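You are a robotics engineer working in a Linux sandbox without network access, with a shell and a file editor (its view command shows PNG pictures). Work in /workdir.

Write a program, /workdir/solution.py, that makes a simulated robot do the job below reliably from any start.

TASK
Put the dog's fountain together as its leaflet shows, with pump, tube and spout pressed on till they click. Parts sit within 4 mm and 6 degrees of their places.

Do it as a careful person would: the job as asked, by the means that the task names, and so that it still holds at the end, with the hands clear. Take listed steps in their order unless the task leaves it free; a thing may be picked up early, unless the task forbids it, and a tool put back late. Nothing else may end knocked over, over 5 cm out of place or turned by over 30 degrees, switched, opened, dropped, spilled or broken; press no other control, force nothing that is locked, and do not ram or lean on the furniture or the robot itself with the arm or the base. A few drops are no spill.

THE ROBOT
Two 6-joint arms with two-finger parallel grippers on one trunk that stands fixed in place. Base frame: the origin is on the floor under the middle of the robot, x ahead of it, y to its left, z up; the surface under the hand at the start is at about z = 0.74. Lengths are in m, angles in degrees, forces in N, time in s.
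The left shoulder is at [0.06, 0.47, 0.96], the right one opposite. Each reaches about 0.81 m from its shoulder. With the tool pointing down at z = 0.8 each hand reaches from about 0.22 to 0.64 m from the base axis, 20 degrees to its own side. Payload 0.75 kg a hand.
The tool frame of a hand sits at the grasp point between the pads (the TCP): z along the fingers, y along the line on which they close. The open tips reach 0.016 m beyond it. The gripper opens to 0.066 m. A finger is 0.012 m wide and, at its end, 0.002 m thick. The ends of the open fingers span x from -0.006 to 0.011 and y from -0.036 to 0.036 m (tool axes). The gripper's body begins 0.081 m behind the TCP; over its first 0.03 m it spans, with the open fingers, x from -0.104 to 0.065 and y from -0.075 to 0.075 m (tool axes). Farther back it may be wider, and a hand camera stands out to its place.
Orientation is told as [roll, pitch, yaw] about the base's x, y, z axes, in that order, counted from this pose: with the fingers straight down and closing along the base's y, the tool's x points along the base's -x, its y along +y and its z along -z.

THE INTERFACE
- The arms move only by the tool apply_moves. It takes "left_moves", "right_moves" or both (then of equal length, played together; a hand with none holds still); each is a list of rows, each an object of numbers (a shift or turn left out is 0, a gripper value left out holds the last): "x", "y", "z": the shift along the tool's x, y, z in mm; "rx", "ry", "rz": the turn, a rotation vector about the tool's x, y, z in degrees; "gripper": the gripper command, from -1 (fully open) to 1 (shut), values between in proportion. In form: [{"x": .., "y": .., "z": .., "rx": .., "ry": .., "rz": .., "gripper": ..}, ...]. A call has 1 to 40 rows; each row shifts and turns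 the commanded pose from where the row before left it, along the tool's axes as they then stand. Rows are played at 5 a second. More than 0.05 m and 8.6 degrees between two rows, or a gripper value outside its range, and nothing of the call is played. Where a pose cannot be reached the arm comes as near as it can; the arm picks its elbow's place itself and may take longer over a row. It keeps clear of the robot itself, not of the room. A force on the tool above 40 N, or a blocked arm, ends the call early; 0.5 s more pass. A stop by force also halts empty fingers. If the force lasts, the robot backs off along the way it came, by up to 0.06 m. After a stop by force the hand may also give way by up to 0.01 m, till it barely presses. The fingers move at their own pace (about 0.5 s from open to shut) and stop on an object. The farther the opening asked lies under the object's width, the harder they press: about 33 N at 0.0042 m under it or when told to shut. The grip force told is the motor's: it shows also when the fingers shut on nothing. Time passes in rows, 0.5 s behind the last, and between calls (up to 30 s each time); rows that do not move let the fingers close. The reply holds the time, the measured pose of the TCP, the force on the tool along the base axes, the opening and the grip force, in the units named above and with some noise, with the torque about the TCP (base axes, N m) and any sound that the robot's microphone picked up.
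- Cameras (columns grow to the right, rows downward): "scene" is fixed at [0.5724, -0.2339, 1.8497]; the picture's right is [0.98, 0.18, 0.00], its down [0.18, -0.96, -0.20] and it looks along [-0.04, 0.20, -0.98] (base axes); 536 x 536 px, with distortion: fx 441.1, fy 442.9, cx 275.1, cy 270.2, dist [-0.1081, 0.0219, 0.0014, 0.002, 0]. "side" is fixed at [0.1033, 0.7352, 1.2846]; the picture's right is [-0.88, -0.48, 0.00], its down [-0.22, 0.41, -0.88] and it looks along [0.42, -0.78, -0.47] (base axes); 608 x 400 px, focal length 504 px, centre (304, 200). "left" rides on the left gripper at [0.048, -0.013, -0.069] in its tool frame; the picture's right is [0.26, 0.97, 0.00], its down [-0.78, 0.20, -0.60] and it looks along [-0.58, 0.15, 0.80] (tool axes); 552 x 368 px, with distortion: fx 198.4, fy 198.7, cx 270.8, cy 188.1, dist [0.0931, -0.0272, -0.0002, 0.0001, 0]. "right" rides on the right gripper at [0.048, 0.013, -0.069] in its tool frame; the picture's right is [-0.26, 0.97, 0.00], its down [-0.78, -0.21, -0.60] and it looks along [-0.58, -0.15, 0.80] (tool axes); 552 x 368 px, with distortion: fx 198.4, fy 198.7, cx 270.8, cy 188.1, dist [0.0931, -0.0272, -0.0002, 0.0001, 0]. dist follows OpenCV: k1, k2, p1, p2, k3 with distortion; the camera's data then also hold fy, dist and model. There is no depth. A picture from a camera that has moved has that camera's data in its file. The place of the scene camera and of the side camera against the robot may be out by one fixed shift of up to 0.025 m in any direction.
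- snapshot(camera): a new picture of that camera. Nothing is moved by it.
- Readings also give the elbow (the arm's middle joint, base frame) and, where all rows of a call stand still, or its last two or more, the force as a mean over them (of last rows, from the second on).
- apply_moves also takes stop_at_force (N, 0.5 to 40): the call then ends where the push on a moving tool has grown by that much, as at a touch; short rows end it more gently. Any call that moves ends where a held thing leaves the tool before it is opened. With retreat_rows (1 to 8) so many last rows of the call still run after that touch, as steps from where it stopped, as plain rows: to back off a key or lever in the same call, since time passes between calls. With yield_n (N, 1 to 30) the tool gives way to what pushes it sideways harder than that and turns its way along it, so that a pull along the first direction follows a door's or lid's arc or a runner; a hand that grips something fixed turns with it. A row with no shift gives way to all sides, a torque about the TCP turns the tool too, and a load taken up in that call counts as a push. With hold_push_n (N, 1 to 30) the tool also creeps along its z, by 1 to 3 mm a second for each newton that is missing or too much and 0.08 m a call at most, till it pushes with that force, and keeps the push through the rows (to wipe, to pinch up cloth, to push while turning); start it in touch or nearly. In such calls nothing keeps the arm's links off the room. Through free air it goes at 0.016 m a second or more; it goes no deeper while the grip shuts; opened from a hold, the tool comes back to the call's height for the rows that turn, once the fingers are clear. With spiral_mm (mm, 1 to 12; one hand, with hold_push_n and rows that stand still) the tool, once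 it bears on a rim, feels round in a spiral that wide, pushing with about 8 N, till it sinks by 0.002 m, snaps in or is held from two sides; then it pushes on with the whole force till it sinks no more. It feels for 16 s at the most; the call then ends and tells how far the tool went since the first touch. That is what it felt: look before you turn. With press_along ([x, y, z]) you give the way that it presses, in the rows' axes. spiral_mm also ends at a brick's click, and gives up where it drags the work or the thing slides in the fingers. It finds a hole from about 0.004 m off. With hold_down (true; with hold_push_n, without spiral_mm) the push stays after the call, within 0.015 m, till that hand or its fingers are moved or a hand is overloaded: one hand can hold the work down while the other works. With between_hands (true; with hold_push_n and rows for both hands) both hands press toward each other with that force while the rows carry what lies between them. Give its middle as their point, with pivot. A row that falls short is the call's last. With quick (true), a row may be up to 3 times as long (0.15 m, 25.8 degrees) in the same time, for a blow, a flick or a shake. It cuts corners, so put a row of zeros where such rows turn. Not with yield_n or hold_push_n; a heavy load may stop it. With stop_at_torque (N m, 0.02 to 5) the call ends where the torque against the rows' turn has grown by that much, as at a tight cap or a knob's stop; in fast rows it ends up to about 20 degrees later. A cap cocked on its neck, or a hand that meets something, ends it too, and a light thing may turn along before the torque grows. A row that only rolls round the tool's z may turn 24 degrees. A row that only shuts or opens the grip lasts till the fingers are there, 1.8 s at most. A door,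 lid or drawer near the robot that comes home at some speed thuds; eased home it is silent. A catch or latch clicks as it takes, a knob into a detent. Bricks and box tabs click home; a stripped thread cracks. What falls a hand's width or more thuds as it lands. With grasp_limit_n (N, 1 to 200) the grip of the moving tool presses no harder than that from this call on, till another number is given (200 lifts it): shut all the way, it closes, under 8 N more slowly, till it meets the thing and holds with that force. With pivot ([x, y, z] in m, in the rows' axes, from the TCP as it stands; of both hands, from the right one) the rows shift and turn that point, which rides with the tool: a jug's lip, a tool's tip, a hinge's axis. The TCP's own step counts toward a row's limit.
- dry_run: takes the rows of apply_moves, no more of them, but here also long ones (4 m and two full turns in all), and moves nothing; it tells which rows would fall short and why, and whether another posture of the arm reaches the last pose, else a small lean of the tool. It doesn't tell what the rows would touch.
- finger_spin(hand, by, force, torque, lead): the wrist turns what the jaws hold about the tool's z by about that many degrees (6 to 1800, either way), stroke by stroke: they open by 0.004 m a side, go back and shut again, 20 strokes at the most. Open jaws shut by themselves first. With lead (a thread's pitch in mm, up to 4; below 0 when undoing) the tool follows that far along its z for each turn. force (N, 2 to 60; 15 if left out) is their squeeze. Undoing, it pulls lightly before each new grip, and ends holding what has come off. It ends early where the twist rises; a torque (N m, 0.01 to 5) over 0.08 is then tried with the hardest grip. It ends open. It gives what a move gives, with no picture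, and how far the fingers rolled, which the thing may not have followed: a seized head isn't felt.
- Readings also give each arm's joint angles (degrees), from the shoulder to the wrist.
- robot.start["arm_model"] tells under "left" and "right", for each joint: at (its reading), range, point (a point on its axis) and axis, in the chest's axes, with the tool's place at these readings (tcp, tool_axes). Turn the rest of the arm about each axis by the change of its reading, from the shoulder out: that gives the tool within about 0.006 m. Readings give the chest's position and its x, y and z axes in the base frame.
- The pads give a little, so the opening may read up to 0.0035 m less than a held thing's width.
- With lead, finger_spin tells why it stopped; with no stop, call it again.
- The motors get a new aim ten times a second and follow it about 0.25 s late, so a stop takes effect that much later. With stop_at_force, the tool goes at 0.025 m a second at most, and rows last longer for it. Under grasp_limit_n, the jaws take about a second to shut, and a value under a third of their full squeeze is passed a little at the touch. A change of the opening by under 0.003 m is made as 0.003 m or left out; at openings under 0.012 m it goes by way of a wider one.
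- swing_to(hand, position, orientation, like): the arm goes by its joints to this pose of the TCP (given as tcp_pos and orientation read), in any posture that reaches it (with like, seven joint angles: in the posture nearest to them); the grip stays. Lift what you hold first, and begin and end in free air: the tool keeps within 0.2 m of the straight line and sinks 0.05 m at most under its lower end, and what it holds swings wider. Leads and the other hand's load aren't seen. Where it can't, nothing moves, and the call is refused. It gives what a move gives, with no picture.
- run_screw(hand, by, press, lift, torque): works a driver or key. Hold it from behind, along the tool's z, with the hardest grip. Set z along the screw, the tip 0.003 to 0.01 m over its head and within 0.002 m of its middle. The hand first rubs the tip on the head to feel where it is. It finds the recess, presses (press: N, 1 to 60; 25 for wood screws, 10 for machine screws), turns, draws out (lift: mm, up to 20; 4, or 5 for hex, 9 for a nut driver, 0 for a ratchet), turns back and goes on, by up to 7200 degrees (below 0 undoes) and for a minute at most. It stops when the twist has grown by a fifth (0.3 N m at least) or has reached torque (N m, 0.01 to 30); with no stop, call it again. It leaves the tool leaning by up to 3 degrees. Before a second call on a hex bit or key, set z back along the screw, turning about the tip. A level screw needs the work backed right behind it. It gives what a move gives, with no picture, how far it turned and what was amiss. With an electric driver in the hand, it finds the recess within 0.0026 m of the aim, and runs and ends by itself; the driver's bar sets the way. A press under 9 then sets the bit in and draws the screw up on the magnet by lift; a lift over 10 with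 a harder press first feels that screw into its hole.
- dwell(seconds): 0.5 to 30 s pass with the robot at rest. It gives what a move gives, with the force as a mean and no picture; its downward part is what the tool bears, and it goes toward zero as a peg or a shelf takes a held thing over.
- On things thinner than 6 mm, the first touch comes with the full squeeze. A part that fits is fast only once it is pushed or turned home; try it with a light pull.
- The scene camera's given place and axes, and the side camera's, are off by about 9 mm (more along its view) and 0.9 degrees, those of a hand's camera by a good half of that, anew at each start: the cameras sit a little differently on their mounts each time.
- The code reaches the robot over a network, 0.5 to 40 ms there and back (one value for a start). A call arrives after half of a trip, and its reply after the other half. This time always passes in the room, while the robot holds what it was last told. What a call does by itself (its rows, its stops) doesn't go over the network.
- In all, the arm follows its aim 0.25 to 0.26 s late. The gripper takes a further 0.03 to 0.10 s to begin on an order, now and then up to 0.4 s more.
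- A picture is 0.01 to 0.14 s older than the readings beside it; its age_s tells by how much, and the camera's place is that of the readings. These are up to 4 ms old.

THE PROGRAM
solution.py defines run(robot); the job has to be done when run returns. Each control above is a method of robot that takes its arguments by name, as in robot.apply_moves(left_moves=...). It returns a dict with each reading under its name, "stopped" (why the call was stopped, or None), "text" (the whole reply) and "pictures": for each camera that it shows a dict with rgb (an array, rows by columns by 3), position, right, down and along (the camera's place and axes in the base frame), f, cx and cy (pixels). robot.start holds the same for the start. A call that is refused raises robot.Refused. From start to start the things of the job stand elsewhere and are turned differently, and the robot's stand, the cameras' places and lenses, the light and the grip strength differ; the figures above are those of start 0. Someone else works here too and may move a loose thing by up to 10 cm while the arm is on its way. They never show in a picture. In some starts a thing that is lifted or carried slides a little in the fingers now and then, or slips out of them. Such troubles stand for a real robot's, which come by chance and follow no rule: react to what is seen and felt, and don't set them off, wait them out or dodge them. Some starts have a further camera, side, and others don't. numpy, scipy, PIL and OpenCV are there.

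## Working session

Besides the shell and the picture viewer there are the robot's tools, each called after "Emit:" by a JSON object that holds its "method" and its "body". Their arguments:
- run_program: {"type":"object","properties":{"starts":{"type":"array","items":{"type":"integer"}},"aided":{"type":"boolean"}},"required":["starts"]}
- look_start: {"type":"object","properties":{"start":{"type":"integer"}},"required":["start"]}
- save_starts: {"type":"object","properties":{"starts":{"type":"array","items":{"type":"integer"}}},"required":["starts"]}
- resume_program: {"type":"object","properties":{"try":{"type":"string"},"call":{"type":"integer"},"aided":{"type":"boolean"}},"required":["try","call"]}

Start 0 reads:
time_s: 0.0
left_tcp_pos: [0.3348, 0.1146, 1.0338]
left_orientation: [1.0, 0.8, -0.1]
left_wrist_force: [0.0, -0.4, -1.1]
left_torque: [0.01, 0.01, 0.0]
left_gripper_width: 0.0661
left_grip_force: 0.0
left_joint angles: [52.3, 19.0, 0.0, 69.3, 0.1, 93.0, 52.1]
left_elbow: [0.1541, 0.348, 1.2243]
right_tcp_pos: [0.3215, -0.1469, 1.0053]
right_orientation: [-1.0, 0.8, 0.3]
right_wrist_force: [0.3, -0.6, 0.1]
right_torque: [0.05, -0.04, 0.01]
right_gripper_width: 0.0661
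right_grip_force: 0.0
right_joint angles: [51.0, 12.3, 0.0, 84.4, 0.1, 84.5, 50.7]
right_elbow: [0.1371, -0.3752, 1.24]
chest position: [0.0002, -0.0001, 0.96]
chest axes: [[1.0, 0.0, 0.0], [0.0, 1.0, 0.0], [0.0, 0.0, 1.0]]
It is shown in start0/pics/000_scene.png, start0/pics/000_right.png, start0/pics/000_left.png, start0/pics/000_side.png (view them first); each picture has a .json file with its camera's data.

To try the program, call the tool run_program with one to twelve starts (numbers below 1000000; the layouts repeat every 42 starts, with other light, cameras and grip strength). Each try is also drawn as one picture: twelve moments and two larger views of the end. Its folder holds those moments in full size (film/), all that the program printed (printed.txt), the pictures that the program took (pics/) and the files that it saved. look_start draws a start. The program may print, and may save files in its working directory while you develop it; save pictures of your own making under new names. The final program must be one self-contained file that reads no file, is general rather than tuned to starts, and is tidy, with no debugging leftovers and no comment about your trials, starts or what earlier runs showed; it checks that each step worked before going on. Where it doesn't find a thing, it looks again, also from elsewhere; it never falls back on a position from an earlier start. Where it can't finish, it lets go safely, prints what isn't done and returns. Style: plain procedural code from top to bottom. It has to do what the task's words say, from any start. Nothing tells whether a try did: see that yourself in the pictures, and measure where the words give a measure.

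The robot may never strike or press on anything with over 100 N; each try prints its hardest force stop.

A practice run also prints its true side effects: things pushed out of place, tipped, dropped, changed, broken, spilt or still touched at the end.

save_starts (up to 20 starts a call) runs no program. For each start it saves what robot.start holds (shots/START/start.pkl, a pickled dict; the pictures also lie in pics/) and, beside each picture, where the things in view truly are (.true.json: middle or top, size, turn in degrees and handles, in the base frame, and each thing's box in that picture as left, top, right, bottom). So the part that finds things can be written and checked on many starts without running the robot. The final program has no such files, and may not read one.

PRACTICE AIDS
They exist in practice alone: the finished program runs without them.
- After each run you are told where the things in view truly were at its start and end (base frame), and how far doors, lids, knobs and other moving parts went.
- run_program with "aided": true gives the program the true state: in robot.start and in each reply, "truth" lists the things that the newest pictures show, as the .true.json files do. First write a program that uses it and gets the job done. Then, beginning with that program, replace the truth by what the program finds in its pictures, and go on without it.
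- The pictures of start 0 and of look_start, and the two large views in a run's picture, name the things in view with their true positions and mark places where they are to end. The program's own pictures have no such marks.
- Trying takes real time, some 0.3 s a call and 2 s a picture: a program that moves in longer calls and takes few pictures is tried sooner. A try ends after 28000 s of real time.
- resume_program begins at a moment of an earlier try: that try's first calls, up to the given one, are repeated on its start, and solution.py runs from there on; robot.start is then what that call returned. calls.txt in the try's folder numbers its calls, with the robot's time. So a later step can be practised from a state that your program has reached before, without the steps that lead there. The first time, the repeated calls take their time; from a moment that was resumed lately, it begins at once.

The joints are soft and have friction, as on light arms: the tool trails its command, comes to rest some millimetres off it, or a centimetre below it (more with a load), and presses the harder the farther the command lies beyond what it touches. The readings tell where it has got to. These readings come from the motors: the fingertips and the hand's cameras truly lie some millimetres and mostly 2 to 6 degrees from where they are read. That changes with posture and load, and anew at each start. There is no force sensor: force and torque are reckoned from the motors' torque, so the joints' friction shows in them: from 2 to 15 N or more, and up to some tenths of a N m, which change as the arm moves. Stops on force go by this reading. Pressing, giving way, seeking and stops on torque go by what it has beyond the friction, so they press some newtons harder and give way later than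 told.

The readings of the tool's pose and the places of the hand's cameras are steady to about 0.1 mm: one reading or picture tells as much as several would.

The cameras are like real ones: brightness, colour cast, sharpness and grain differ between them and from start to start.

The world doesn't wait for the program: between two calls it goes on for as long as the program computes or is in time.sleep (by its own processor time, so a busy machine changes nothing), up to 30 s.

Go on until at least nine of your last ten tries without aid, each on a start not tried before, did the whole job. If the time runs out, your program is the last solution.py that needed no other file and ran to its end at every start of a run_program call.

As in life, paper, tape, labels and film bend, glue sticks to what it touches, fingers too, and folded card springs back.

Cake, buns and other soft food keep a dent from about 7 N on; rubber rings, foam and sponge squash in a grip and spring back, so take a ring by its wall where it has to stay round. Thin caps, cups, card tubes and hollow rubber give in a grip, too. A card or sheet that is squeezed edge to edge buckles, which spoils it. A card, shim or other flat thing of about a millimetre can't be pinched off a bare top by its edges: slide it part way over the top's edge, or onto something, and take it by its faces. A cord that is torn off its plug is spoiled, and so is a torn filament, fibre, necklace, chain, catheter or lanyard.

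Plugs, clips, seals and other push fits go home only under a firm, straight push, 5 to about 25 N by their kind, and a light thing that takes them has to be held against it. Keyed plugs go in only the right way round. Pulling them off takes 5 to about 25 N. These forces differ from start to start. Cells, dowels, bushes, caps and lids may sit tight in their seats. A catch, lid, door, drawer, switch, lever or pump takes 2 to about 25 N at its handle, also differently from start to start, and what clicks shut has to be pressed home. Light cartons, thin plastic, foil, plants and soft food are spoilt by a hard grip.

```bash
cd /workdir; ls -laR . | head -50; cat start0/pics/*.json; nproc; free -g; python3 -c "import cv2, scipy, numpy; print(cv2.__version__, scipy.__version__, numpy.__version__)"
```

```text
.:
total 16
drwxr-xr-x  4 agent agent 4096 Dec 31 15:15 .
drwxr-xr-x 22 root  root  4096 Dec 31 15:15 ..
drwxr-xr-x  2 agent agent 4096 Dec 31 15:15 pics
drwxr-xr-x  3 agent agent 4096 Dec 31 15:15 start0

./pics:
total 8
drwxr-xr-x 2 agent agent 4096 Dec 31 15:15 .
drwxr-xr-x 4 agent agent 4096 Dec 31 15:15 ..

./start0:
total 12
drwxr-xr-x 3 agent agent 4096 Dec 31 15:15 .
drwxr-xr-x 4 agent agent 4096 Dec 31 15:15 ..
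drwxr-xr-x 2 agent agent 4096 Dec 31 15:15 pics

./start0/pics:
total 1448
drwxr-xr-x 2 agent agent   4096 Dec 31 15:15 .
drwxr-xr-x 3 agent agent   4096 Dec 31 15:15 ..
-rw-r--r-- 1 agent agent    277 Jan  1  1970 000_left.json
-rw-r--r-- 1 agent agent 290526 Jan  1  1970 000_left.png
-rw-r--r-- 1 agent agent    280 Jan  1  1970 000_right.json
-rw-r--r-- 1 agent agent 303286 Jan  1  1970 000_right.png
-rw-r--r-- 1 agent agent    274 Jan  1  1970 000_scene.json
-rw-r--r-- 1 agent agent 456225 Jan  1  1970 000_scene.png
-rw-r--r-- 1 agent agent    199 Jan  1  1970 000_side.json
-rw-r--r-- 1 agent agent 399739 Jan  1  1970 000_side.png
{"position": [0.2883, 0.1007, 1.1036], "right": [-0.2524, 0.9675, 0.0202], "down": [0.7845, 0.1924, 0.5895], "along": [0.5664, 0.1646, -0.8075], "f": 198.4, "cx": 270.8, "cy": 188.1, "fy": 198.7, "dist": [0.0931, -0.0272, -0.0002, 0.0001, 0], "model": "radial", "age_s": 0.024}{"position": [0.2749, -0.1337, 1.0755], "right": [0.2524, 0.9674, -0.0203], "down": [0.7846, -0.1923, 0.5894], "along": [0.5663, -0.1647, -0.8076], "f": 198.4, "cx": 270.8, "cy": 188.1, "fy": 198.7, "dist": [0.0931, -0.0272, -0.0002, 0.0001, 0], "model": "radial", "age_s": 0.045}{"position": [0.5724, -0.2339, 1.8497], "right": [0.9833, 0.1822, 0.0], "down": [0.1784, -0.963, -0.2021], "along": [-0.0368, 0.1987, -0.9794], "f": 441.1, "cx": 275.1, "cy": 270.2, "fy": 442.9, "dist": [-0.1081, 0.0219, 0.0014, 0.002, 0], "model": "radial", "age_s": 0.088}{"position": [0.1033, 0.7352, 1.2846], "right": [-0.8792, -0.4764, 0.0], "down": [-0.2246, 0.4145, -0.8819], "along": [0.4201, -0.7754, -0.4714], "f": 503.8, "cx": 304.0, "cy": 200.0, "age_s": 0.086}2
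               total        used        free      shared  buff/cache   available
Mem:               3           0           3           0           0           3
Swap:              0           0           0
4.12.0 1.16.1 2.3.5
```

View /workdir/start0/pics/000_scene.png

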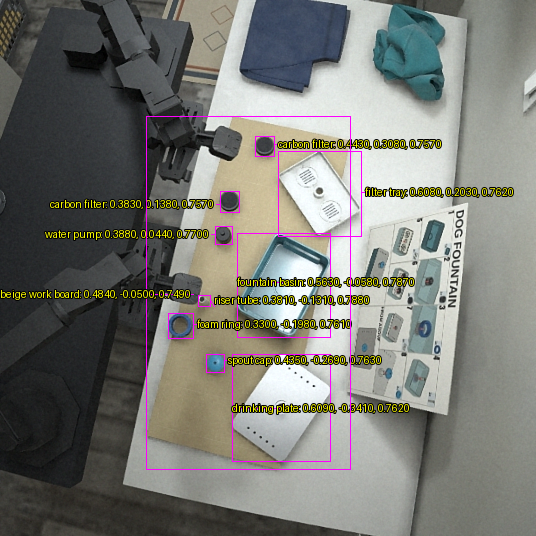

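View /workdir/start0/pics/000_right.png

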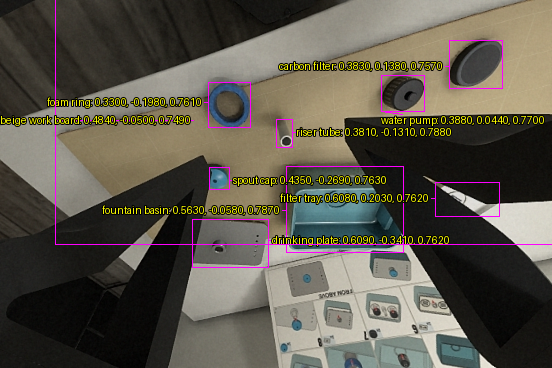

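View /workdir/start0/pics/000_left.png

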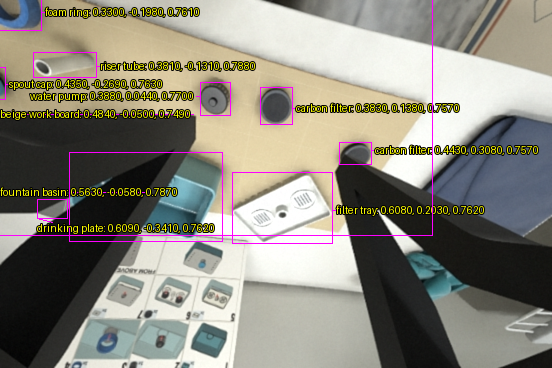

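View /workdir/start0/pics/000_side.png

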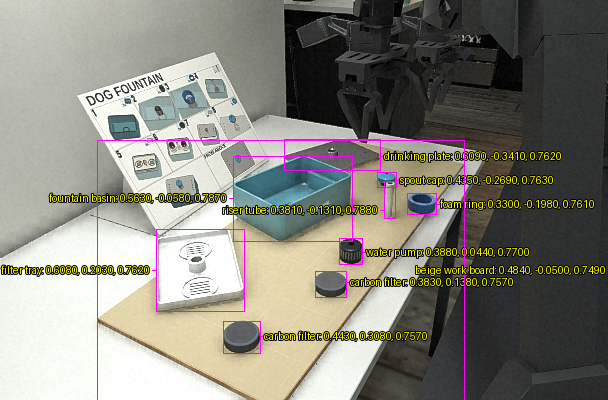

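Emit:
{"method": "save_starts", "body": {"starts": [0,1,2,3,4,5,6,7,8,9,10,11,12,13,14,15,16,17,18,19]}}

```text
shots/0: start.pkl, pics/000_scene.true.json, pics/000_right.true.json, pics/000_left.true.json, pics/000_side.true.json
shots/1: start.pkl, pics/000_scene.true.json, pics/000_right.true.json, pics/000_left.true.json, pics/000_side.true.json
shots/2: start.pkl, pics/000_scene.true.json, pics/000_right.true.json, pics/000_left.true.json, pics/000_side.true.json
shots/3: start.pkl, pics/000_scene.true.json, pics/000_right.true.json, pics/000_left.true.json, pics/000_side.true.json
shots/4: start.pkl, pics/000_scene.true.json, pics/000_right.true.json, pics/000_left.true.json, pics/000_side.true.json
shots/5: start.pkl, pics/000_scene.true.json, pics/000_right.true.json, pics/000_left.true.json, pics/000_side.true.json
shots/6: start.pkl, pics/000_scene.true.json, pics/000_right.true.json, pics/000_left.true.json, pics/000_side.true.json
shots/7: start.pkl, pics/000_scene.true.json, pics/000_right.true.json, pics/000_left.true.json, pics/000_side.true.json
shots/8: start.pkl, pics/000_scene.true.json, pics/000_right.true.json, pics/000_left.true.json, pics/000_side.true.json
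shots/9: start.pkl, pics/000_scene.true.json, pics/000_right.true.json, pics/000_left.true.json, pics/000_side.true.json
shots/10: start.pkl, pics/000_scene.true.json, pics/000_right.true.json, pics/000_left.true.json, pics/000_side.true.json
shots/11: start.pkl, pics/000_scene.true.json, pics/000_right.true.json, pics/000_left.true.json, pics/000_side.true.json
shots/12: start.pkl, pics/000_scene.true.json, pics/000_right.true.json, pics/000_left.true.json, pics/000_side.true.json
shots/13: start.pkl, pics/000_scene.true.json, pics/000_right.true.json, pics/000_left.true.json, pics/000_side.true.json
shots/14: start.pkl, pics/000_scene.true.json, pics/000_right.true.json, pics/000_left.true.json, pics/000_side.true.json
shots/15: start.pkl, pics/000_scene.true.json, pics/000_right.true.json, pics/000_left.true.json, pics/000_side.true.json
shots/16: start.pkl, pics/000_scene.true.json, pics/000_right.true.json, pics/000_left.true.json, pics/000_side.true.json
shots/17: start.pkl, pics/000_scene.true.json, pics/000_right.true.json, pics/000_left.true.json, pics/000_side.true.json
shots/18: start.pkl, pics/000_scene.true.json, pics/000_right.true.json, pics/000_left.true.json, pics/000_side.true.json
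shots/19: start.pkl, pics/000_scene.true.json, pics/000_right.true.json, pics/000_left.true.json, pics/000_side.true.json
```

```bash
cd /workdir; ls -R shots/0; cat shots/0/pics/000_scene.true.json; echo; python3 -c "
import pickle
s=pickle.load(open('shots/0/start.pkl','rb'))
for k,v in s.items():
    if k=='pictures':
        for c,p in v.items(): print(c,{a:(b if a!='rgb' else b.shape) for a,b in p.items()})
    else: print(k,':',v)
"
```

```text
shots/0:
pics
start.pkl

shots/0/pics:
000_left.json
000_left.png
000_left.true.json
000_right.json
000_right.png
000_right.true.json
000_scene.json
000_scene.png
000_scene.true.json
000_side.json
000_side.png
000_side.true.json
{"time_s": 0.0, "things": [{"name": "fountain basin", "centre": [0.563, -0.058, 0.787], "size": [0.21, 0.15, 0.075], "yaw": -107.0, "tilt": 0, "foot_top_z": [0.75, 0.825], "box": [237, 233, 330, 337]}, {"name": "foam ring", "centre": [0.33, -0.198, 0.761], "size": [0.058, 0.055, 0.022], "yaw": 147.0, "tilt": 0, "foot_top_z": [0.75, 0.772], "box": [168, 313, 193, 338]}, {"name": "filter tray", "centre": [0.608, 0.203, 0.762], "size": [0.196, 0.136, 0.024], "yaw": 133.0, "tilt": 0, "foot_top_z": [0.75, 0.774], "box": [278, 151, 361, 236]}, {"name": "carbon filter", "centre": [0.443, 0.308, 0.757], "size": [0.052, 0.052, 0.015], "yaw": -114.0, "tilt": 0, "foot_top_z": [0.75, 0.765], "box": [255, 136, 274, 156]}, {"name": "carbon filter", "centre": [0.383, 0.138, 0.757], "size": [0.052, 0.052, 0.015], "yaw": -155.0, "tilt": 0, "foot_top_z": [0.75, 0.765], "box": [220, 191, 239, 212]}, {"name": "drinking plate", "centre": [0.609, -0.341, 0.762], "size": [0.212, 0.152, 0.025], "yaw": -114.0, "tilt": 0, "foot_top_z": [0.75, 0.775], "box": [232, 354, 330, 461]}, {"name": "water pump", "centre": [0.388, 0.044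, 0.77], "size": [0.04, 0.04, 0.04], "yaw": -92.0, "tilt": 0, "foot_top_z": [0.75, 0.79], "box": [215, 226, 232, 244]}, {"name": "riser tube", "centre": [0.381, -0.131, 0.788], "size": [0.016, 0.016, 0.076], "yaw": -92.0, "tilt": 0, "foot_top_z": [0.75, 0.826], "box": [198, 295, 210, 306]}, {"name": "spout cap", "centre": [0.435, -0.269, 0.763], "size": [0.042, 0.042, 0.027], "yaw": 14.0, "tilt": 0, "foot_top_z": [0.75, 0.777], "box": [206, 354, 224, 372]}, {"name": "beige work board", "centre": [0.484, -0.05, 0.749], "size": [0.86, 0.33, 0.018], "yaw": -92.0, "tilt": 0, "foot_top_z": [0.74, 0.758], "box": [146, 116, 350, 469]}]}
stopped : None
text : time_s: 0.0
left_tcp_pos: [0.3348, 0.1146, 1.0338]
left_orientation: [1.0, 0.8, -0.1]
left_wrist_force: [0.0, -0.4, -1.1]
left_torque: [0.01, 0.01, 0.0]
left_gripper_width: 0.0661
left_grip_force: 0.0
left_joint angles: [52.3, 19.0, 0.0, 69.3, 0.1, 93.0, 52.1]
left_elbow: [0.1541, 0.348, 1.2243]
right_tcp_pos: [0.3215, -0.1469, 1.0053]
right_orientation: [-1.0, 0.8, 0.3]
right_wrist_force: [0.3, -0.6, 0.1]
right_torque: [0.05, -0.04, 0.01]
right_gripper_width: 0.0661
right_grip_force: 0.0
right_joint angles: [51.0, 12.3, 0.0, 84.4, 0.1, 84.5, 50.7]
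right_elbow: [0.1371, -0.3752, 1.24]
chest position: [0.0002, -0.0001, 0.96]
chest axes: [[1.0, 0.0, 0.0], [0.0, 1.0, 0.0], [0.0, 0.0, 1.0]]
time_s : 0.0
left_tcp_pos : [0.3348, 0.1146, 1.0338]
left_orientation : [1.0, 0.8, -0.1]
left_wrist_force : [0.0, -0.4, -1.1]
left_torque : [0.01, 0.01, 0.0]
left_gripper_width : 0.0661
left_grip_force : 0.0
left_joint angles : [52.3, 19.0, 0.0, 69.3, 0.1, 93.0, 52.1]
left_elbow : [0.1541, 0.348, 1.2243]
right_tcp_pos : [0.3215, -0.1469, 1.0053]
right_orientation : [-1.0, 0.8, 0.3]
right_wrist_force : [0.3, -0.6, 0.1]
right_torque : [0.05, -0.04, 0.01]
right_gripper_width : 0.0661
right_grip_force : 0.0
right_joint angles : [51.0, 12.3, 0.0, 84.4, 0.1, 84.5, 50.7]
right_elbow : [0.1371, -0.3752, 1.24]
chest position : [0.0002, -0.0001, 0.96]
chest axes : [[1.0, 0.0, 0.0], [0.0, 1.0, 0.0], [0.0, 0.0, 1.0]]
scene {'position': array([ 0.5724, -0.2339,  1.8497]), 'right': array([0.9833, 0.1822, 0.    ]), 'down': array([ 0.1784, -0.963 , -0.2021]), 'along': array([-0.0368,  0.1987, -0.9794]), 'f': 441.1, 'cx': 275.1, 'cy': 270.2, 'fy': 442.9, 'dist': array([-0.1081,  0.0219,  0.0014,  0.002 ,  0.    ]), 'model': 'radial', 'age_s': 0.088, 'rgb': (536, 536, 3)}
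right {'position': array([ 0.2749, -0.1337,  1.0755]), 'right': array([ 0.2524,  0.9674, -0.0203]), 'down': array([ 0.7846, -0.1923,  0.5894]), 'along': array([ 0.5663, -0.1647, -0.8076]), 'f': 198.4, 'cx': 270.8, 'cy': 188.1, 'fy': 198.7, 'dist': array([ 0.0931, -0.0272, -0.0002,  0.0001,  0.    ]), 'model': 'radial', 'age_s': 0.045, 'rgb': (368, 552, 3)}
left {'position': array([0.2883, 0.1007, 1.1036]), 'right': array([-0.2524,  0.9675,  0.0202]), 'down': array([0.7845, 0.1924, 0.5895]), 'along': array([ 0.5664,  0.1646, -0.8075]), 'f': 198.4, 'cx': 270.8, 'cy': 188.1, 'fy': 198.7, 'dist': array([ 0.0931, -0.0272, -0.0002,  0.0001,  0.    ]), 'model': 'radial', 'age_s': 0.024, 'rgb': (368, 552, 3)}
side {'position': array([0.1033, 0.7352, 1.2846]), 'right': array([-0.8792, -0.4764,  0.    ]), 'down': array([-0.2246,  0.4145, -0.8819]), 'along': array([ 0.4201, -0.7754, -0.4714]), 'f': 503.8, 'cx': 304.0, 'cy': 200.0, 'age_s': 0.086, 'rgb': (400, 608, 3)}
arm_model : {'left': {'at': [52.28, 18.97, 0.0, 69.33, 0.05, 93.03, 52.08], 'range': [[-175.0, 175.0], [-104.0, 70.0], [0.0, 0.0], [2.0, 178.0], [-175.0, 175.0], [-105.0, 126.0], [-175.0, 175.0]], 'point': [[0.06, 0.47, -0.0481], [0.06, 0.47, 0.0], [0.06, 0.47, 0.0], [0.1541, 0.3483, 0.2643], [0.2765, 0.1902, 0.2703], [0.3376, 0.1111, 0.2732], [0.336, 0.113, 0.1685]], 'axis': [[0.0, 0.0, -1.0], [0.791, 0.6119, 0.0], [0.0, 0.0, 0.0], [0.791, 0.6119, 0.0], [-0.6116, 0.7906, -0.0297], [0.791, 0.6118, -0.0009], [0.0149, -0.0179, 0.9997]], 'slides': [False, False, False, False, False, False, False], 'tcp': [0.3347, 0.1147, 0.0736], 'tool_axes': [[-0.9999, 0.0025, 0.0142], [0.0028, 0.9998, 0.0178], [-0.0141, 0.0179, -0.9997]]}, 'right': {'at': [51.0, 12.31, 0.0, 84.45, 0.07, 84.54, 50.68], 'range': [[-175.0, 175.0], [-104.0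, 70.0], [0.0, 0.0], [2.0, 178.0], [-175.0, 175.0], [-105.0, 126.0], [-175.0, 175.0]], 'point': [[0.06, -0.47, -0.048], [0.06, -0.47, 0.0], [0.06, -0.47, 0.0], [0.1369, -0.3751, 0.2804], [0.2619, -0.2208, 0.2569], [0.3244, -0.1436, 0.2451], [0.3228, -0.1453, 0.1404]], 'axis': [[0.0, 0.0, 1.0], [-0.7771, 0.6294, 0.0], [0.0, 0.0, 0.0], [-0.7771, 0.6294, 0.0], [0.625, 0.7717, -0.1176], [-0.777, 0.6295, 0.0013], [-0.0152, -0.0168, -0.9997]], 'slides': [False, False, False, False, False, False, False], 'tcp': [0.3214, -0.1469, 0.0454], 'tool_axes': [[-0.9999, -0.0045, 0.0145], [-0.0048, 0.9998, -0.0167], [-0.0144, -0.0168, -0.9998]]}}
```

Emit:
{"method": "save_starts", "body": {"starts": [20,21,22,23,24,25,26,27,28,29]}}

```text
shots/20: start.pkl, pics/000_scene.true.json, pics/000_right.true.json, pics/000_left.true.json, pics/000_side.true.json
shots/21: start.pkl, pics/000_scene.true.json, pics/000_right.true.json, pics/000_left.true.json, pics/000_side.true.json
shots/22: start.pkl, pics/000_scene.true.json, pics/000_right.true.json, pics/000_left.true.json, pics/000_side.true.json
shots/23: start.pkl, pics/000_scene.true.json, pics/000_right.true.json, pics/000_left.true.json, pics/000_side.true.json
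shots/24: start.pkl, pics/000_scene.true.json, pics/000_right.true.json, pics/000_left.true.json, pics/000_side.true.json
shots/25: start.pkl, pics/000_scene.true.json, pics/000_right.true.json, pics/000_left.true.json, pics/000_side.true.json
shots/26: start.pkl, pics/000_scene.true.json, pics/000_right.true.json, pics/000_left.true.json, pics/000_side.true.json
shots/27: start.pkl, pics/000_scene.true.json, pics/000_right.true.json, pics/000_left.true.json, pics/000_side.true.json
shots/28: start.pkl, pics/000_scene.true.json, pics/000_right.true.json, pics/000_left.true.json, pics/000_side.true.json
shots/29: start.pkl, pics/000_scene.true.json, pics/000_right.true.json, pics/000_left.true.json, pics/000_side.true.json
```

```bash
cd /workdir; mkdir -p work; cat > work/mont.py <<'EOF'
import pickle, json, numpy as np, cv2, sys
from PIL import Image
def load(i): return pickle.load(open(f'/workdir/shots/{i}/start.pkl','rb'))
def truth(i,c='scene'): return json.load(open(f'/workdir/shots/{i}/pics/000_{c}.true.json'))['things']
if __name__=='__main__':
    for k in range(0,30,6):
        ims=[load(i)['pictures']['scene']['rgb'] for i in range(k,k+6)]
        print([im.shape for im in ims])
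        ims=[cv2.resize(im,(536,536)) for im in ims]
        Image.fromarray(np.vstack([np.hstack(ims[:3]),np.hstack(ims[3:])])).save(f'/workdir/work/m{k}.png')
    for i in range(30):
        s=load(i)
        print(i,list(s['pictures']), s['left_tcp_pos'], s['right_tcp_pos'], s['chest position'], s['pictures']['scene']['position'], s['pictures']['scene']['f'])
        for t in truth(i): print('   ',t['name'],t['centre'],t['size'],t['yaw'],t['tilt'],t['foot_top_z'])
EOF
python3 work/mont.py > work/list.txt; head -150 work/list.txt
```

```text
[(536, 536, 3), (536, 536, 3), (536, 536, 3), (536, 536, 3), (536, 536, 3), (536, 536, 3)]
[(536, 536, 3), (536, 536, 3), (536, 536, 3), (536, 536, 3), (536, 536, 3), (536, 536, 3)]
[(536, 536, 3), (536, 536, 3), (536, 536, 3), (536, 536, 3), (536, 536, 3), (536, 536, 3)]
[(536, 536, 3), (536, 536, 3), (536, 536, 3), (536, 536, 3), (536, 536, 3), (536, 536, 3)]
[(536, 536, 3), (536, 536, 3), (536, 536, 3), (536, 536, 3), (536, 536, 3), (536, 536, 3)]
0 ['scene', 'right', 'left', 'side'] [0.3348, 0.1146, 1.0338] [0.3215, -0.1469, 1.0053] [0.0002, -0.0001, 0.96] [ 0.5724 -0.2339  1.8497] 441.1
    fountain basin [0.563, -0.058, 0.787] [0.21, 0.15, 0.075] -107.0 0 [0.75, 0.825]
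    foam ring [0.33, -0.198, 0.761] [0.058, 0.055, 0.022] 147.0 0 [0.75, 0.772]
    filter tray [0.608, 0.203, 0.762] [0.196, 0.136, 0.024] 133.0 0 [0.75, 0.774]
    carbon filter [0.443, 0.308, 0.757] [0.052, 0.052, 0.015] -114.0 0 [0.75, 0.765]
    carbon filter [0.383, 0.138, 0.757] [0.052, 0.052, 0.015] -155.0 0 [0.75, 0.765]
    drinking plate [0.609, -0.341, 0.762] [0.212, 0.152, 0.025] -114.0 0 [0.75, 0.775]
    water pump [0.388, 0.044, 0.77] [0.04, 0.04, 0.04] -92.0 0 [0.75, 0.79]
    riser tube [0.381, -0.131, 0.788] [0.016, 0.016, 0.076] -92.0 0 [0.75, 0.826]
    spout cap [0.435, -0.269, 0.763] [0.042, 0.042, 0.027] 14.0 0 [0.75, 0.777]
    beige work board [0.484, -0.05, 0.749] [0.86, 0.33, 0.018] -92.0 0 [0.74, 0.758]
1 ['scene', 'right', 'left', 'side'] [0.3579, 0.216, 1.0234] [0.28, -0.0708, 1.0577] [-0.0001, 0.0, 0.96] [ 0.1297 -0.1182  1.83  ] 510.4
    fountain basin [0.551, 0.023, 0.787] [0.21, 0.15, 0.075] -94.0 0 [0.75, 0.825]
    foam ring [0.535, -0.191, 0.761] [0.058, 0.055, 0.022] 159.0 0 [0.75, 0.772]
    filter tray [0.555, 0.233, 0.762] [0.196, 0.136, 0.024] -13.0 0 [0.75, 0.774]
    carbon filter [0.394, 0.32, 0.757] [0.052, 0.052, 0.015] -143.0 0 [0.75, 0.765]
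    carbon filter [0.393, 0.208, 0.757] [0.052, 0.052, 0.015] 16.0 0 [0.75, 0.765]
    drinking plate [0.579, -0.374, 0.762] [0.212, 0.152, 0.025] -62.0 0 [0.75, 0.775]
    water pump [0.376, 0.106, 0.77] [0.04, 0.04, 0.04] -132.0 0 [0.75, 0.79]
    riser tube [0.38, -0.108, 0.788] [0.016, 0.016, 0.076] -91.0 0 [0.75, 0.826]
    spout cap [0.357, -0.296, 0.763] [0.042, 0.042, 0.027] 141.0 0 [0.75, 0.777]
    beige work board [0.481, -0.024, 0.749] [0.86, 0.33, 0.018] -91.0 0 [0.74, 0.758]
2 ['scene', 'right', 'left', 'side'] [0.3359, 0.1118, 1.022] [0.3067, -0.1755, 1.0906] [0.0001, 0.0001, 0.9602] [ 0.3495 -0.1726  1.8594] 504.6
    fountain basin [0.637, -0.204, 0.787] [0.21, 0.15, 0.075] 109.0 0 [0.75, 0.825]
    foam ring [0.373, -0.387, 0.761] [0.058, 0.055, 0.022] 24.0 0 [0.75, 0.772]
    filter tray [0.642, 0.173, 0.762] [0.196, 0.136, 0.024] 29.0 0 [0.75, 0.774]
    carbon filter [0.545, 0.002, 0.757] [0.052, 0.052, 0.015] -64.0 0 [0.75, 0.765]
    carbon filter [0.464, 0.141, 0.757] [0.052, 0.052, 0.015] 141.0 0 [0.75, 0.765]
    drinking plate [0.611, -0.484, 0.762] [0.212, 0.152, 0.025] 99.0 0 [0.75, 0.775]
    water pump [0.427, -0.033, 0.77] [0.04, 0.04, 0.04] 149.0 0 [0.75, 0.79]
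    riser tube [0.428, -0.231, 0.788] [0.016, 0.016, 0.076] -95.0 0 [0.75, 0.826]
    spout cap [0.367, -0.21, 0.763] [0.042, 0.042, 0.027] -107.0 0 [0.75, 0.777]
    beige work board [0.535, -0.155, 0.749] [0.86, 0.33, 0.018] -95.0 0 [0.74, 0.758]
3 ['scene', 'right', 'left', 'side'] [0.4013, 0.4326, 1.0346] [0.2875, -0.0156, 1.0489] [-0.0, 0.0002, 0.9598] [ 0.3105 -0.0421  1.8316] 489.5
    fountain basin [0.471, 0.09, 0.787] [0.21, 0.15, 0.075] -176.0 0 [0.75, 0.825]
    foam ring [0.358, -0.219, 0.761] [0.058, 0.055, 0.022] 164.0 0 [0.75, 0.772]
    filter tray [0.586, 0.273, 0.762] [0.196, 0.136, 0.024] -175.0 0 [0.75, 0.774]
    carbon filter [0.413, 0.405, 0.757] [0.052, 0.052, 0.015] -120.0 0 [0.75, 0.765]
    carbon filter [0.336, 0.241, 0.757] [0.052, 0.052, 0.015] -88.0 0 [0.75, 0.765]
    drinking plate [0.566, -0.172, 0.762] [0.212, 0.152, 0.025] 143.0 0 [0.75, 0.775]
    water pump [0.502, 0.396, 0.77] [0.04, 0.04, 0.04] -150.0 0 [0.75, 0.79]
    riser tube [0.368, -0.012, 0.788] [0.016, 0.016, 0.076] -89.0 0 [0.75, 0.826]
    spout cap [0.313, -0.097, 0.763] [0.042, 0.042, 0.027] 52.0 0 [0.75, 0.777]
    beige work board [0.466, 0.075, 0.749] [0.86, 0.33, 0.018] -89.0 0 [0.74, 0.758]
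    folded blue shorts [0.462, 0.745, 0.764] [0.317, 0.278, 0.016] -89.0 0 [0.756, 0.772]
    folded grey shorts [0.454, 0.742, 0.748] [0.317, 0.278, 0.016] -91.0 0 [0.737, 0.758]
4 ['scene', 'right', 'left', 'side'] [0.3713, 0.2512, 1.056] [0.2803, -0.0678, 1.0584] [-0.0, -0.0, 0.9601] [ 0.3019 -0.13    1.8311] 514.7
    fountain basin [0.558, -0.011, 0.787] [0.21, 0.15, 0.075] 78.0 0 [0.75, 0.825]
    foam ring [0.342, -0.011, 0.761] [0.058, 0.055, 0.022] -55.0 0 [0.75, 0.772]
    filter tray [0.596, 0.277, 0.762] [0.196, 0.136, 0.024] 163.0 0 [0.75, 0.774]
    carbon filter [0.443, 0.321, 0.757] [0.052, 0.052, 0.015] 97.0 0 [0.75, 0.765]
    carbon filter [0.379, 0.129, 0.757] [0.052, 0.052, 0.015] -6.0 0 [0.75, 0.765]
    drinking plate [0.558, -0.301, 0.762] [0.212, 0.152, 0.025] -117.0 0 [0.75, 0.775]
    water pump [0.464, 0.151, 0.77] [0.04, 0.04, 0.04] -68.0 0 [0.75, 0.79]
    riser tube [0.37, -0.095, 0.788] [0.016, 0.016, 0.076] -93.0 0 [0.75, 0.826]
    spout cap [0.314, -0.196, 0.763] [0.042, 0.042, 0.027] 55.0 0 [0.75, 0.777]
    beige work board [0.474, -0.015, 0.749] [0.86, 0.33, 0.018] -93.0 0 [0.74, 0.758]
5 ['scene', 'right', 'left', 'side'] [0.3971, 0.3768, 1.021] [0.2821, -0.0578, 1.0463] [0.0001, 0.0001, 0.9599] [0.0844 0.0162 2.1573] 609.9
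    fountain basin [0.533, 0.062, 0.787] [0.21, 0.15, 0.075] 10.0 0 [0.75, 0.825]
    foam ring [0.365, -0.211, 0.761] [0.058, 0.055, 0.022] 69.0 0 [0.75, 0.772]
    filter tray [0.549, 0.272, 0.762] [0.196, 0.136, 0.024] -155.0 0 [0.75, 0.774]
    carbon filter [0.348, 0.305, 0.757] [0.052, 0.052, 0.015] -112.0 0 [0.75, 0.765]
    carbon filter [0.34, 0.163, 0.757] [0.052, 0.052, 0.015] -122.0 0 [0.75, 0.765]
    drinking plate [0.547, -0.248, 0.762] [0.212, 0.152, 0.025] 177.0 0 [0.75, 0.775]
    water pump [0.329, 0.401, 0.77] [0.04, 0.04, 0.04] -76.0 0 [0.75, 0.79]
    riser tube [0.331, -0.092, 0.788] [0.016, 0.016, 0.076] -89.0 0 [0.75, 0.826]
    spout cap [0.521, -0.105, 0.763] [0.042, 0.042, 0.027] 155.0 0 [0.75, 0.777]
    beige work board [0.43, -0.005, 0.749] [0.86, 0.33, 0.018] -89.0 0 [0.74, 0.758]
6 ['scene', 'right', 'left', 'side'] [0.2864, 0.0388, 1.0605] [0.3509, -0.3297, 1.0917] [0.0002, 0.0001, 0.96] [ 0.4646 -0.1725  1.8369] 456.6
    fountain basin [0.603, -0.22, 0.787] [0.21, 0.15, 0.075] -171.0 0 [0.75, 0.825]
    foam ring [0.406, -0.562, 0.761] [0.058, 0.055, 0.022] 131.0 0 [0.75, 0.772]
    filter tray [0.567, 0.004, 0.762] [0.196, 0.136, 0.024] -153.0 0 [0.75, 0.774]
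    carbon filter [0.36, 0.054, 0.757] [0.052, 0.052, 0.015] -53.0 0 [0.75, 0.765]
    carbon filter [0.336, -0.057, 0.757] [0.052, 0.052, 0.015] -44.0 0 [0.75, 0.765]
    drinking plate [0.571, -0.529, 0.762] [0.212, 0.152, 0.025] 108.0 0 [0.75, 0.775]
    water pump [0.34, -0.176, 0.77] [0.04, 0.04, 0.04] 115.0 0 [0.75, 0.79]
    riser tube [0.369, -0.364, 0.788] [0.016, 0.016, 0.076] -89.0 0 [0.75, 0.826]
    spout cap [0.326, -0.306, 0.763] [0.042, 0.042, 0.027] 180.0 0 [0.75, 0.777]
    beige work board [0.469, -0.278, 0.749] [0.86, 0.33, 0.018] -89.0 0 [0.74, 0.758]
7 ['scene', 'right', 'left', 'side'] [0.3319, 0.1223, 1.0028] [0.3114, -0.1682, 1.0547] [0.0002, 0.0, 0.9599] [ 0.737  -0.3301  2.1487] 618.8
    fountain basin [0.513, -0.176, 0.787] [0.21, 0.15, 0.075] 84.0 0 [0.75, 0.825]
    foam ring [0.321, -0.015, 0.76] [0.058, 0.055, 0.022] -96.0 20 [0.74, 0.78]
    filter tray [0.583, 0.215, 0.762] [0.196, 0.136, 0.024] -94.0 0 [0.75, 0.774]
    carbon filter [0.414, 0.271, 0.757] [0.052, 0.052, 0.015] -28.0 0 [0.75, 0.765]
    carbon filter [0.417, 0.034, 0.757] [0.052, 0.052, 0.015] -36.0 0 [0.75, 0.765]
    drinking plate [0.525, -0.451, 0.762] [0.212, 0.152, 0.025] 89.0 0 [0.75, 0.775]
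    water pump [0.38, 0.112, 0.77] [0.04, 0.04, 0.04] 21.0 0 [0.75, 0.79]
    riser tube [0.376, -0.219, 0.788] [0.016, 0.016, 0.076] -94.0 0 [0.75, 0.826]
    spout cap [0.369, -0.115, 0.763] [0.042, 0.042, 0.027] -98.0 0 [0.75, 0.777]
    beige work board [0.483, -0.142, 0.749] [0.86, 0.33, 0.018] -94.0 0 [0.74, 0.758]
8 ['scene', 'right', 'left', 'side'] [0.3443, 0.2379, 1.046] [0.3439, -0.0737, 0.9768] [0.0001, -0.0002, 0.9601] [ 0.5048 -0.2184  1.8204] 450.4
    fountain basin [0.554, -0.013, 0.787] [0.21, 0.15, 0.075] -10.0 0 [0.75, 0.825]
    foam ring [0.378, 0.075, 0.761] [0.058, 0.055, 0.022] 28.0 0 [0.75, 0.772]
    filter tray [0.574, 0.325, 0.762] [0.196, 0.136, 0.024] 76.0 0 [0.75, 0.774]
    carbon filter [0.357, 0.346, 0.757] [0.052, 0.052, 0.015] -128.0 0 [0.75, 0.765]
    carbon filter [0.435, 0.195, 0.757] [0.052, 0.052, 0.015] 71.0 0 [0.75, 0.765]
    drinking plate [0.531, -0.323, 0.762] [0.212, 0.152, 0.025] 89.0 0 [0.75, 0.775]
    water pump [0.43, 0.342, 0.77] [0.04, 0.04, 0.04] 1.0 0 [0.75, 0.79]
    riser tube [0.377, -0.097, 0.788] [0.016, 0.016, 0.076] -89.0 0 [0.75, 0.826]
    spout cap [0.39, -0.168, 0.763] [0.042, 0.042, 0.027] 136.0 0 [0.75, 0.777]
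    beige work board [0.476, -0.01, 0.749] [0.86, 0.33, 0.018] -89.0 0 [0.74, 0.758]
9 ['scene', 'right', 'left', 'side'] [0.3353, 0.1119, 1.0455] [0.3336, -0.1138, 1.0192] [0.0001, -0.0, 0.96] [0.6323 0.09   1.7671] 514.2
    fountain basin [0.586, -0.07, 0.787] [0.21, 0.15, 0.075] -146.0 0 [0.75, 0.825]
    foam ring [0.363, -0.106, 0.761] [0.058, 0.055, 0.022] 3.0 0 [0.75, 0.772]
    filter tray [0.576, 0.202, 0.762] [0.196, 0.136, 0.024] 151.0 0 [0.75, 0.774]
    carbon filter [0.367, 0.301, 0.757] [0.052, 0.052, 0.015] -40.0 0 [0.75, 0.765]
    carbon filter [0.375, 0.092, 0.757] [0.052, 0.052, 0.015] 176.0 0 [0.75, 0.765]
    drinking plate [0.538, -0.286, 0.762] [0.212, 0.152, 0.025] -178.0 0 [0.75, 0.775]
    water pump [0.385, 0.025, 0.77] [0.04, 0.04, 0.04] -70.0 0 [0.75, 0.79]
    riser tube [0.369, -0.162, 0.788] [0.016, 0.016, 0.076] -89.0 0 [0.75, 0.826]
    spout cap [0.346, -0.214, 0.763] [0.042, 0.042, 0.027] 76.0 0 [0.75, 0.777]
    beige work board [0.468, -0.075, 0.749] [0.86, 0.33, 0.018] -89.0 0 [0.74, 0.758]
10 ['scene', 'right', 'left', 'side'] [0.2622, 0.1228, 1.0898] [0.3359, -0.1053, 0.9989] [-0.0, 0.0002, 0.9601] [0.5076 0.2054 1.8446] 634.3
    fountain basin [0.524, -0.013, 0.787] [0.21, 0.15, 0.075] -9.0 0 [0.75, 0.825]
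    foam ring [0.336, -0.025, 0.761] [0.058, 0.055, 0.022] 73.0 0 [0.75, 0.772]
    filter tray [0.511, 0.251, 0.762] [0.196, 0.136, 0.024] 142.0 0 [0.75, 0.774]
    carbon filter [0.289, 0.338, 0.757] [0.052, 0.052, 0.015] -35.0 0 [0.75, 0.765]
    carbon filter [0.33, 0.241, 0.757] [0.052, 0.052, 0.015] -96.0 0 [0.75, 0.765]
    drinking plate [0.552, -0.308, 0.762] [0.212, 0.152, 0.025] 60.0 0 [0.75, 0.775]
    water pump [0.304, 0.151, 0.77] [0.04, 0.04, 0.04] 107.0 0 [0.75, 0.79]
    riser tube [0.321, -0.125, 0.788] [0.016, 0.016, 0.076] -90.0 0 [0.75, 0.826]
    spout cap [0.383, -0.304, 0.763] [0.042, 0.042, 0.027] -16.0 0 [0.75, 0.777]
    beige work board [0.421, -0.04, 0.749] [0.86, 0.33, 0.018] -90.0 0 [0.74, 0.758]
11 ['scene', 'right', 'left', 'side'] [0.3449, 0.2369, 1.0665] [0.2778, -0.0755, 1.0502] [0.0001, 0.0001, 0.96] [0.0573 0.131  1.8127] 562.2
    fountain basin [0.501, 0.025, 0.787] [0.21, 0.15, 0.075] -14.0 0 [0.75, 0.825]
    foam ring [0.295, 0.035, 0.761] [0.058, 0.055, 0.022] -114.0 0 [0.75, 0.772]
    filter tray [0.499, 0.282, 0.762] [0.196, 0.136, 0.024] -173.0 0 [0.75, 0.774]
    carbon filter [0.34, 0.408, 0.757] [0.052, 0.052, 0.015] -171.0 0 [0.75, 0.765]
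    carbon filter [0.298, 0.286, 0.757] [0.052, 0.052, 0.015] 13.0 0 [0.75, 0.765]
    drinking plate [0.518, -0.243, 0.762] [0.212, 0.152, 0.025] -15.0 0 [0.75, 0.775]
    water pump [0.342, 0.143, 0.77] [0.04, 0.04, 0.04] 150.0 0 [0.75, 0.79]
    riser tube [0.322, -0.048, 0.788] [0.016, 0.016, 0.076] -91.0 0 [0.75, 0.826]
    spout cap [0.327, -0.211, 0.763] [0.042, 0.042, 0.027] 20.0 0 [0.75, 0.777]
    beige work board [0.423, 0.036, 0.749] [0.86, 0.33, 0.018] -91.0 0 [0.74, 0.758]
12 ['scene', 'right', 'left', 'side'] [0.3655, 0.202, 1.0386] [0.3315, -0.1193, 0.9782] [-0.0, 0.0, 0.96] [ 0.2685 -0.0222  1.844 ] 548.3
    fountain basin [0.594, -0.039, 0.787] [0.21, 0.15, 0.075] -165.0 0 [0.75, 0.825]
    foam ring [0.389, -0.013, 0.761] [0.058, 0.055, 0.022] -88.0 0 [0.75, 0.772]
    filter tray [0.598, 0.243, 0.762] [0.196, 0.136, 0.024] -44.0 0 [0.75, 0.774]
    carbon filter [0.413, 0.331, 0.757] [0.052, 0.052, 0.015] -12.0 0 [0.75, 0.765]
    carbon filter [0.365, 0.171, 0.757] [0.052, 0.052, 0.015] -125.0 0 [0.75, 0.765]
    drinking plate [0.61, -0.272, 0.762] [0.212, 0.152, 0.025] 75.0 0 [0.75, 0.775]
    water pump [0.35, 0.089, 0.77] [0.04, 0.04, 0.04] 74.0 0 [0.75, 0.79]
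    riser tube [0.393, -0.098, 0.788] [0.016, 0.016, 0.076] -88.0 0 [0.75, 0.826]
    spout cap [0.422, -0.229, 0.763] [0.042, 0.042, 0.027] -70.0 0 [0.75, 0.777]
    beige work board [0.489, -0.009, 0.749] [0.86, 0.33, 0.018] -88.0 0 [0.74, 0.758]
```

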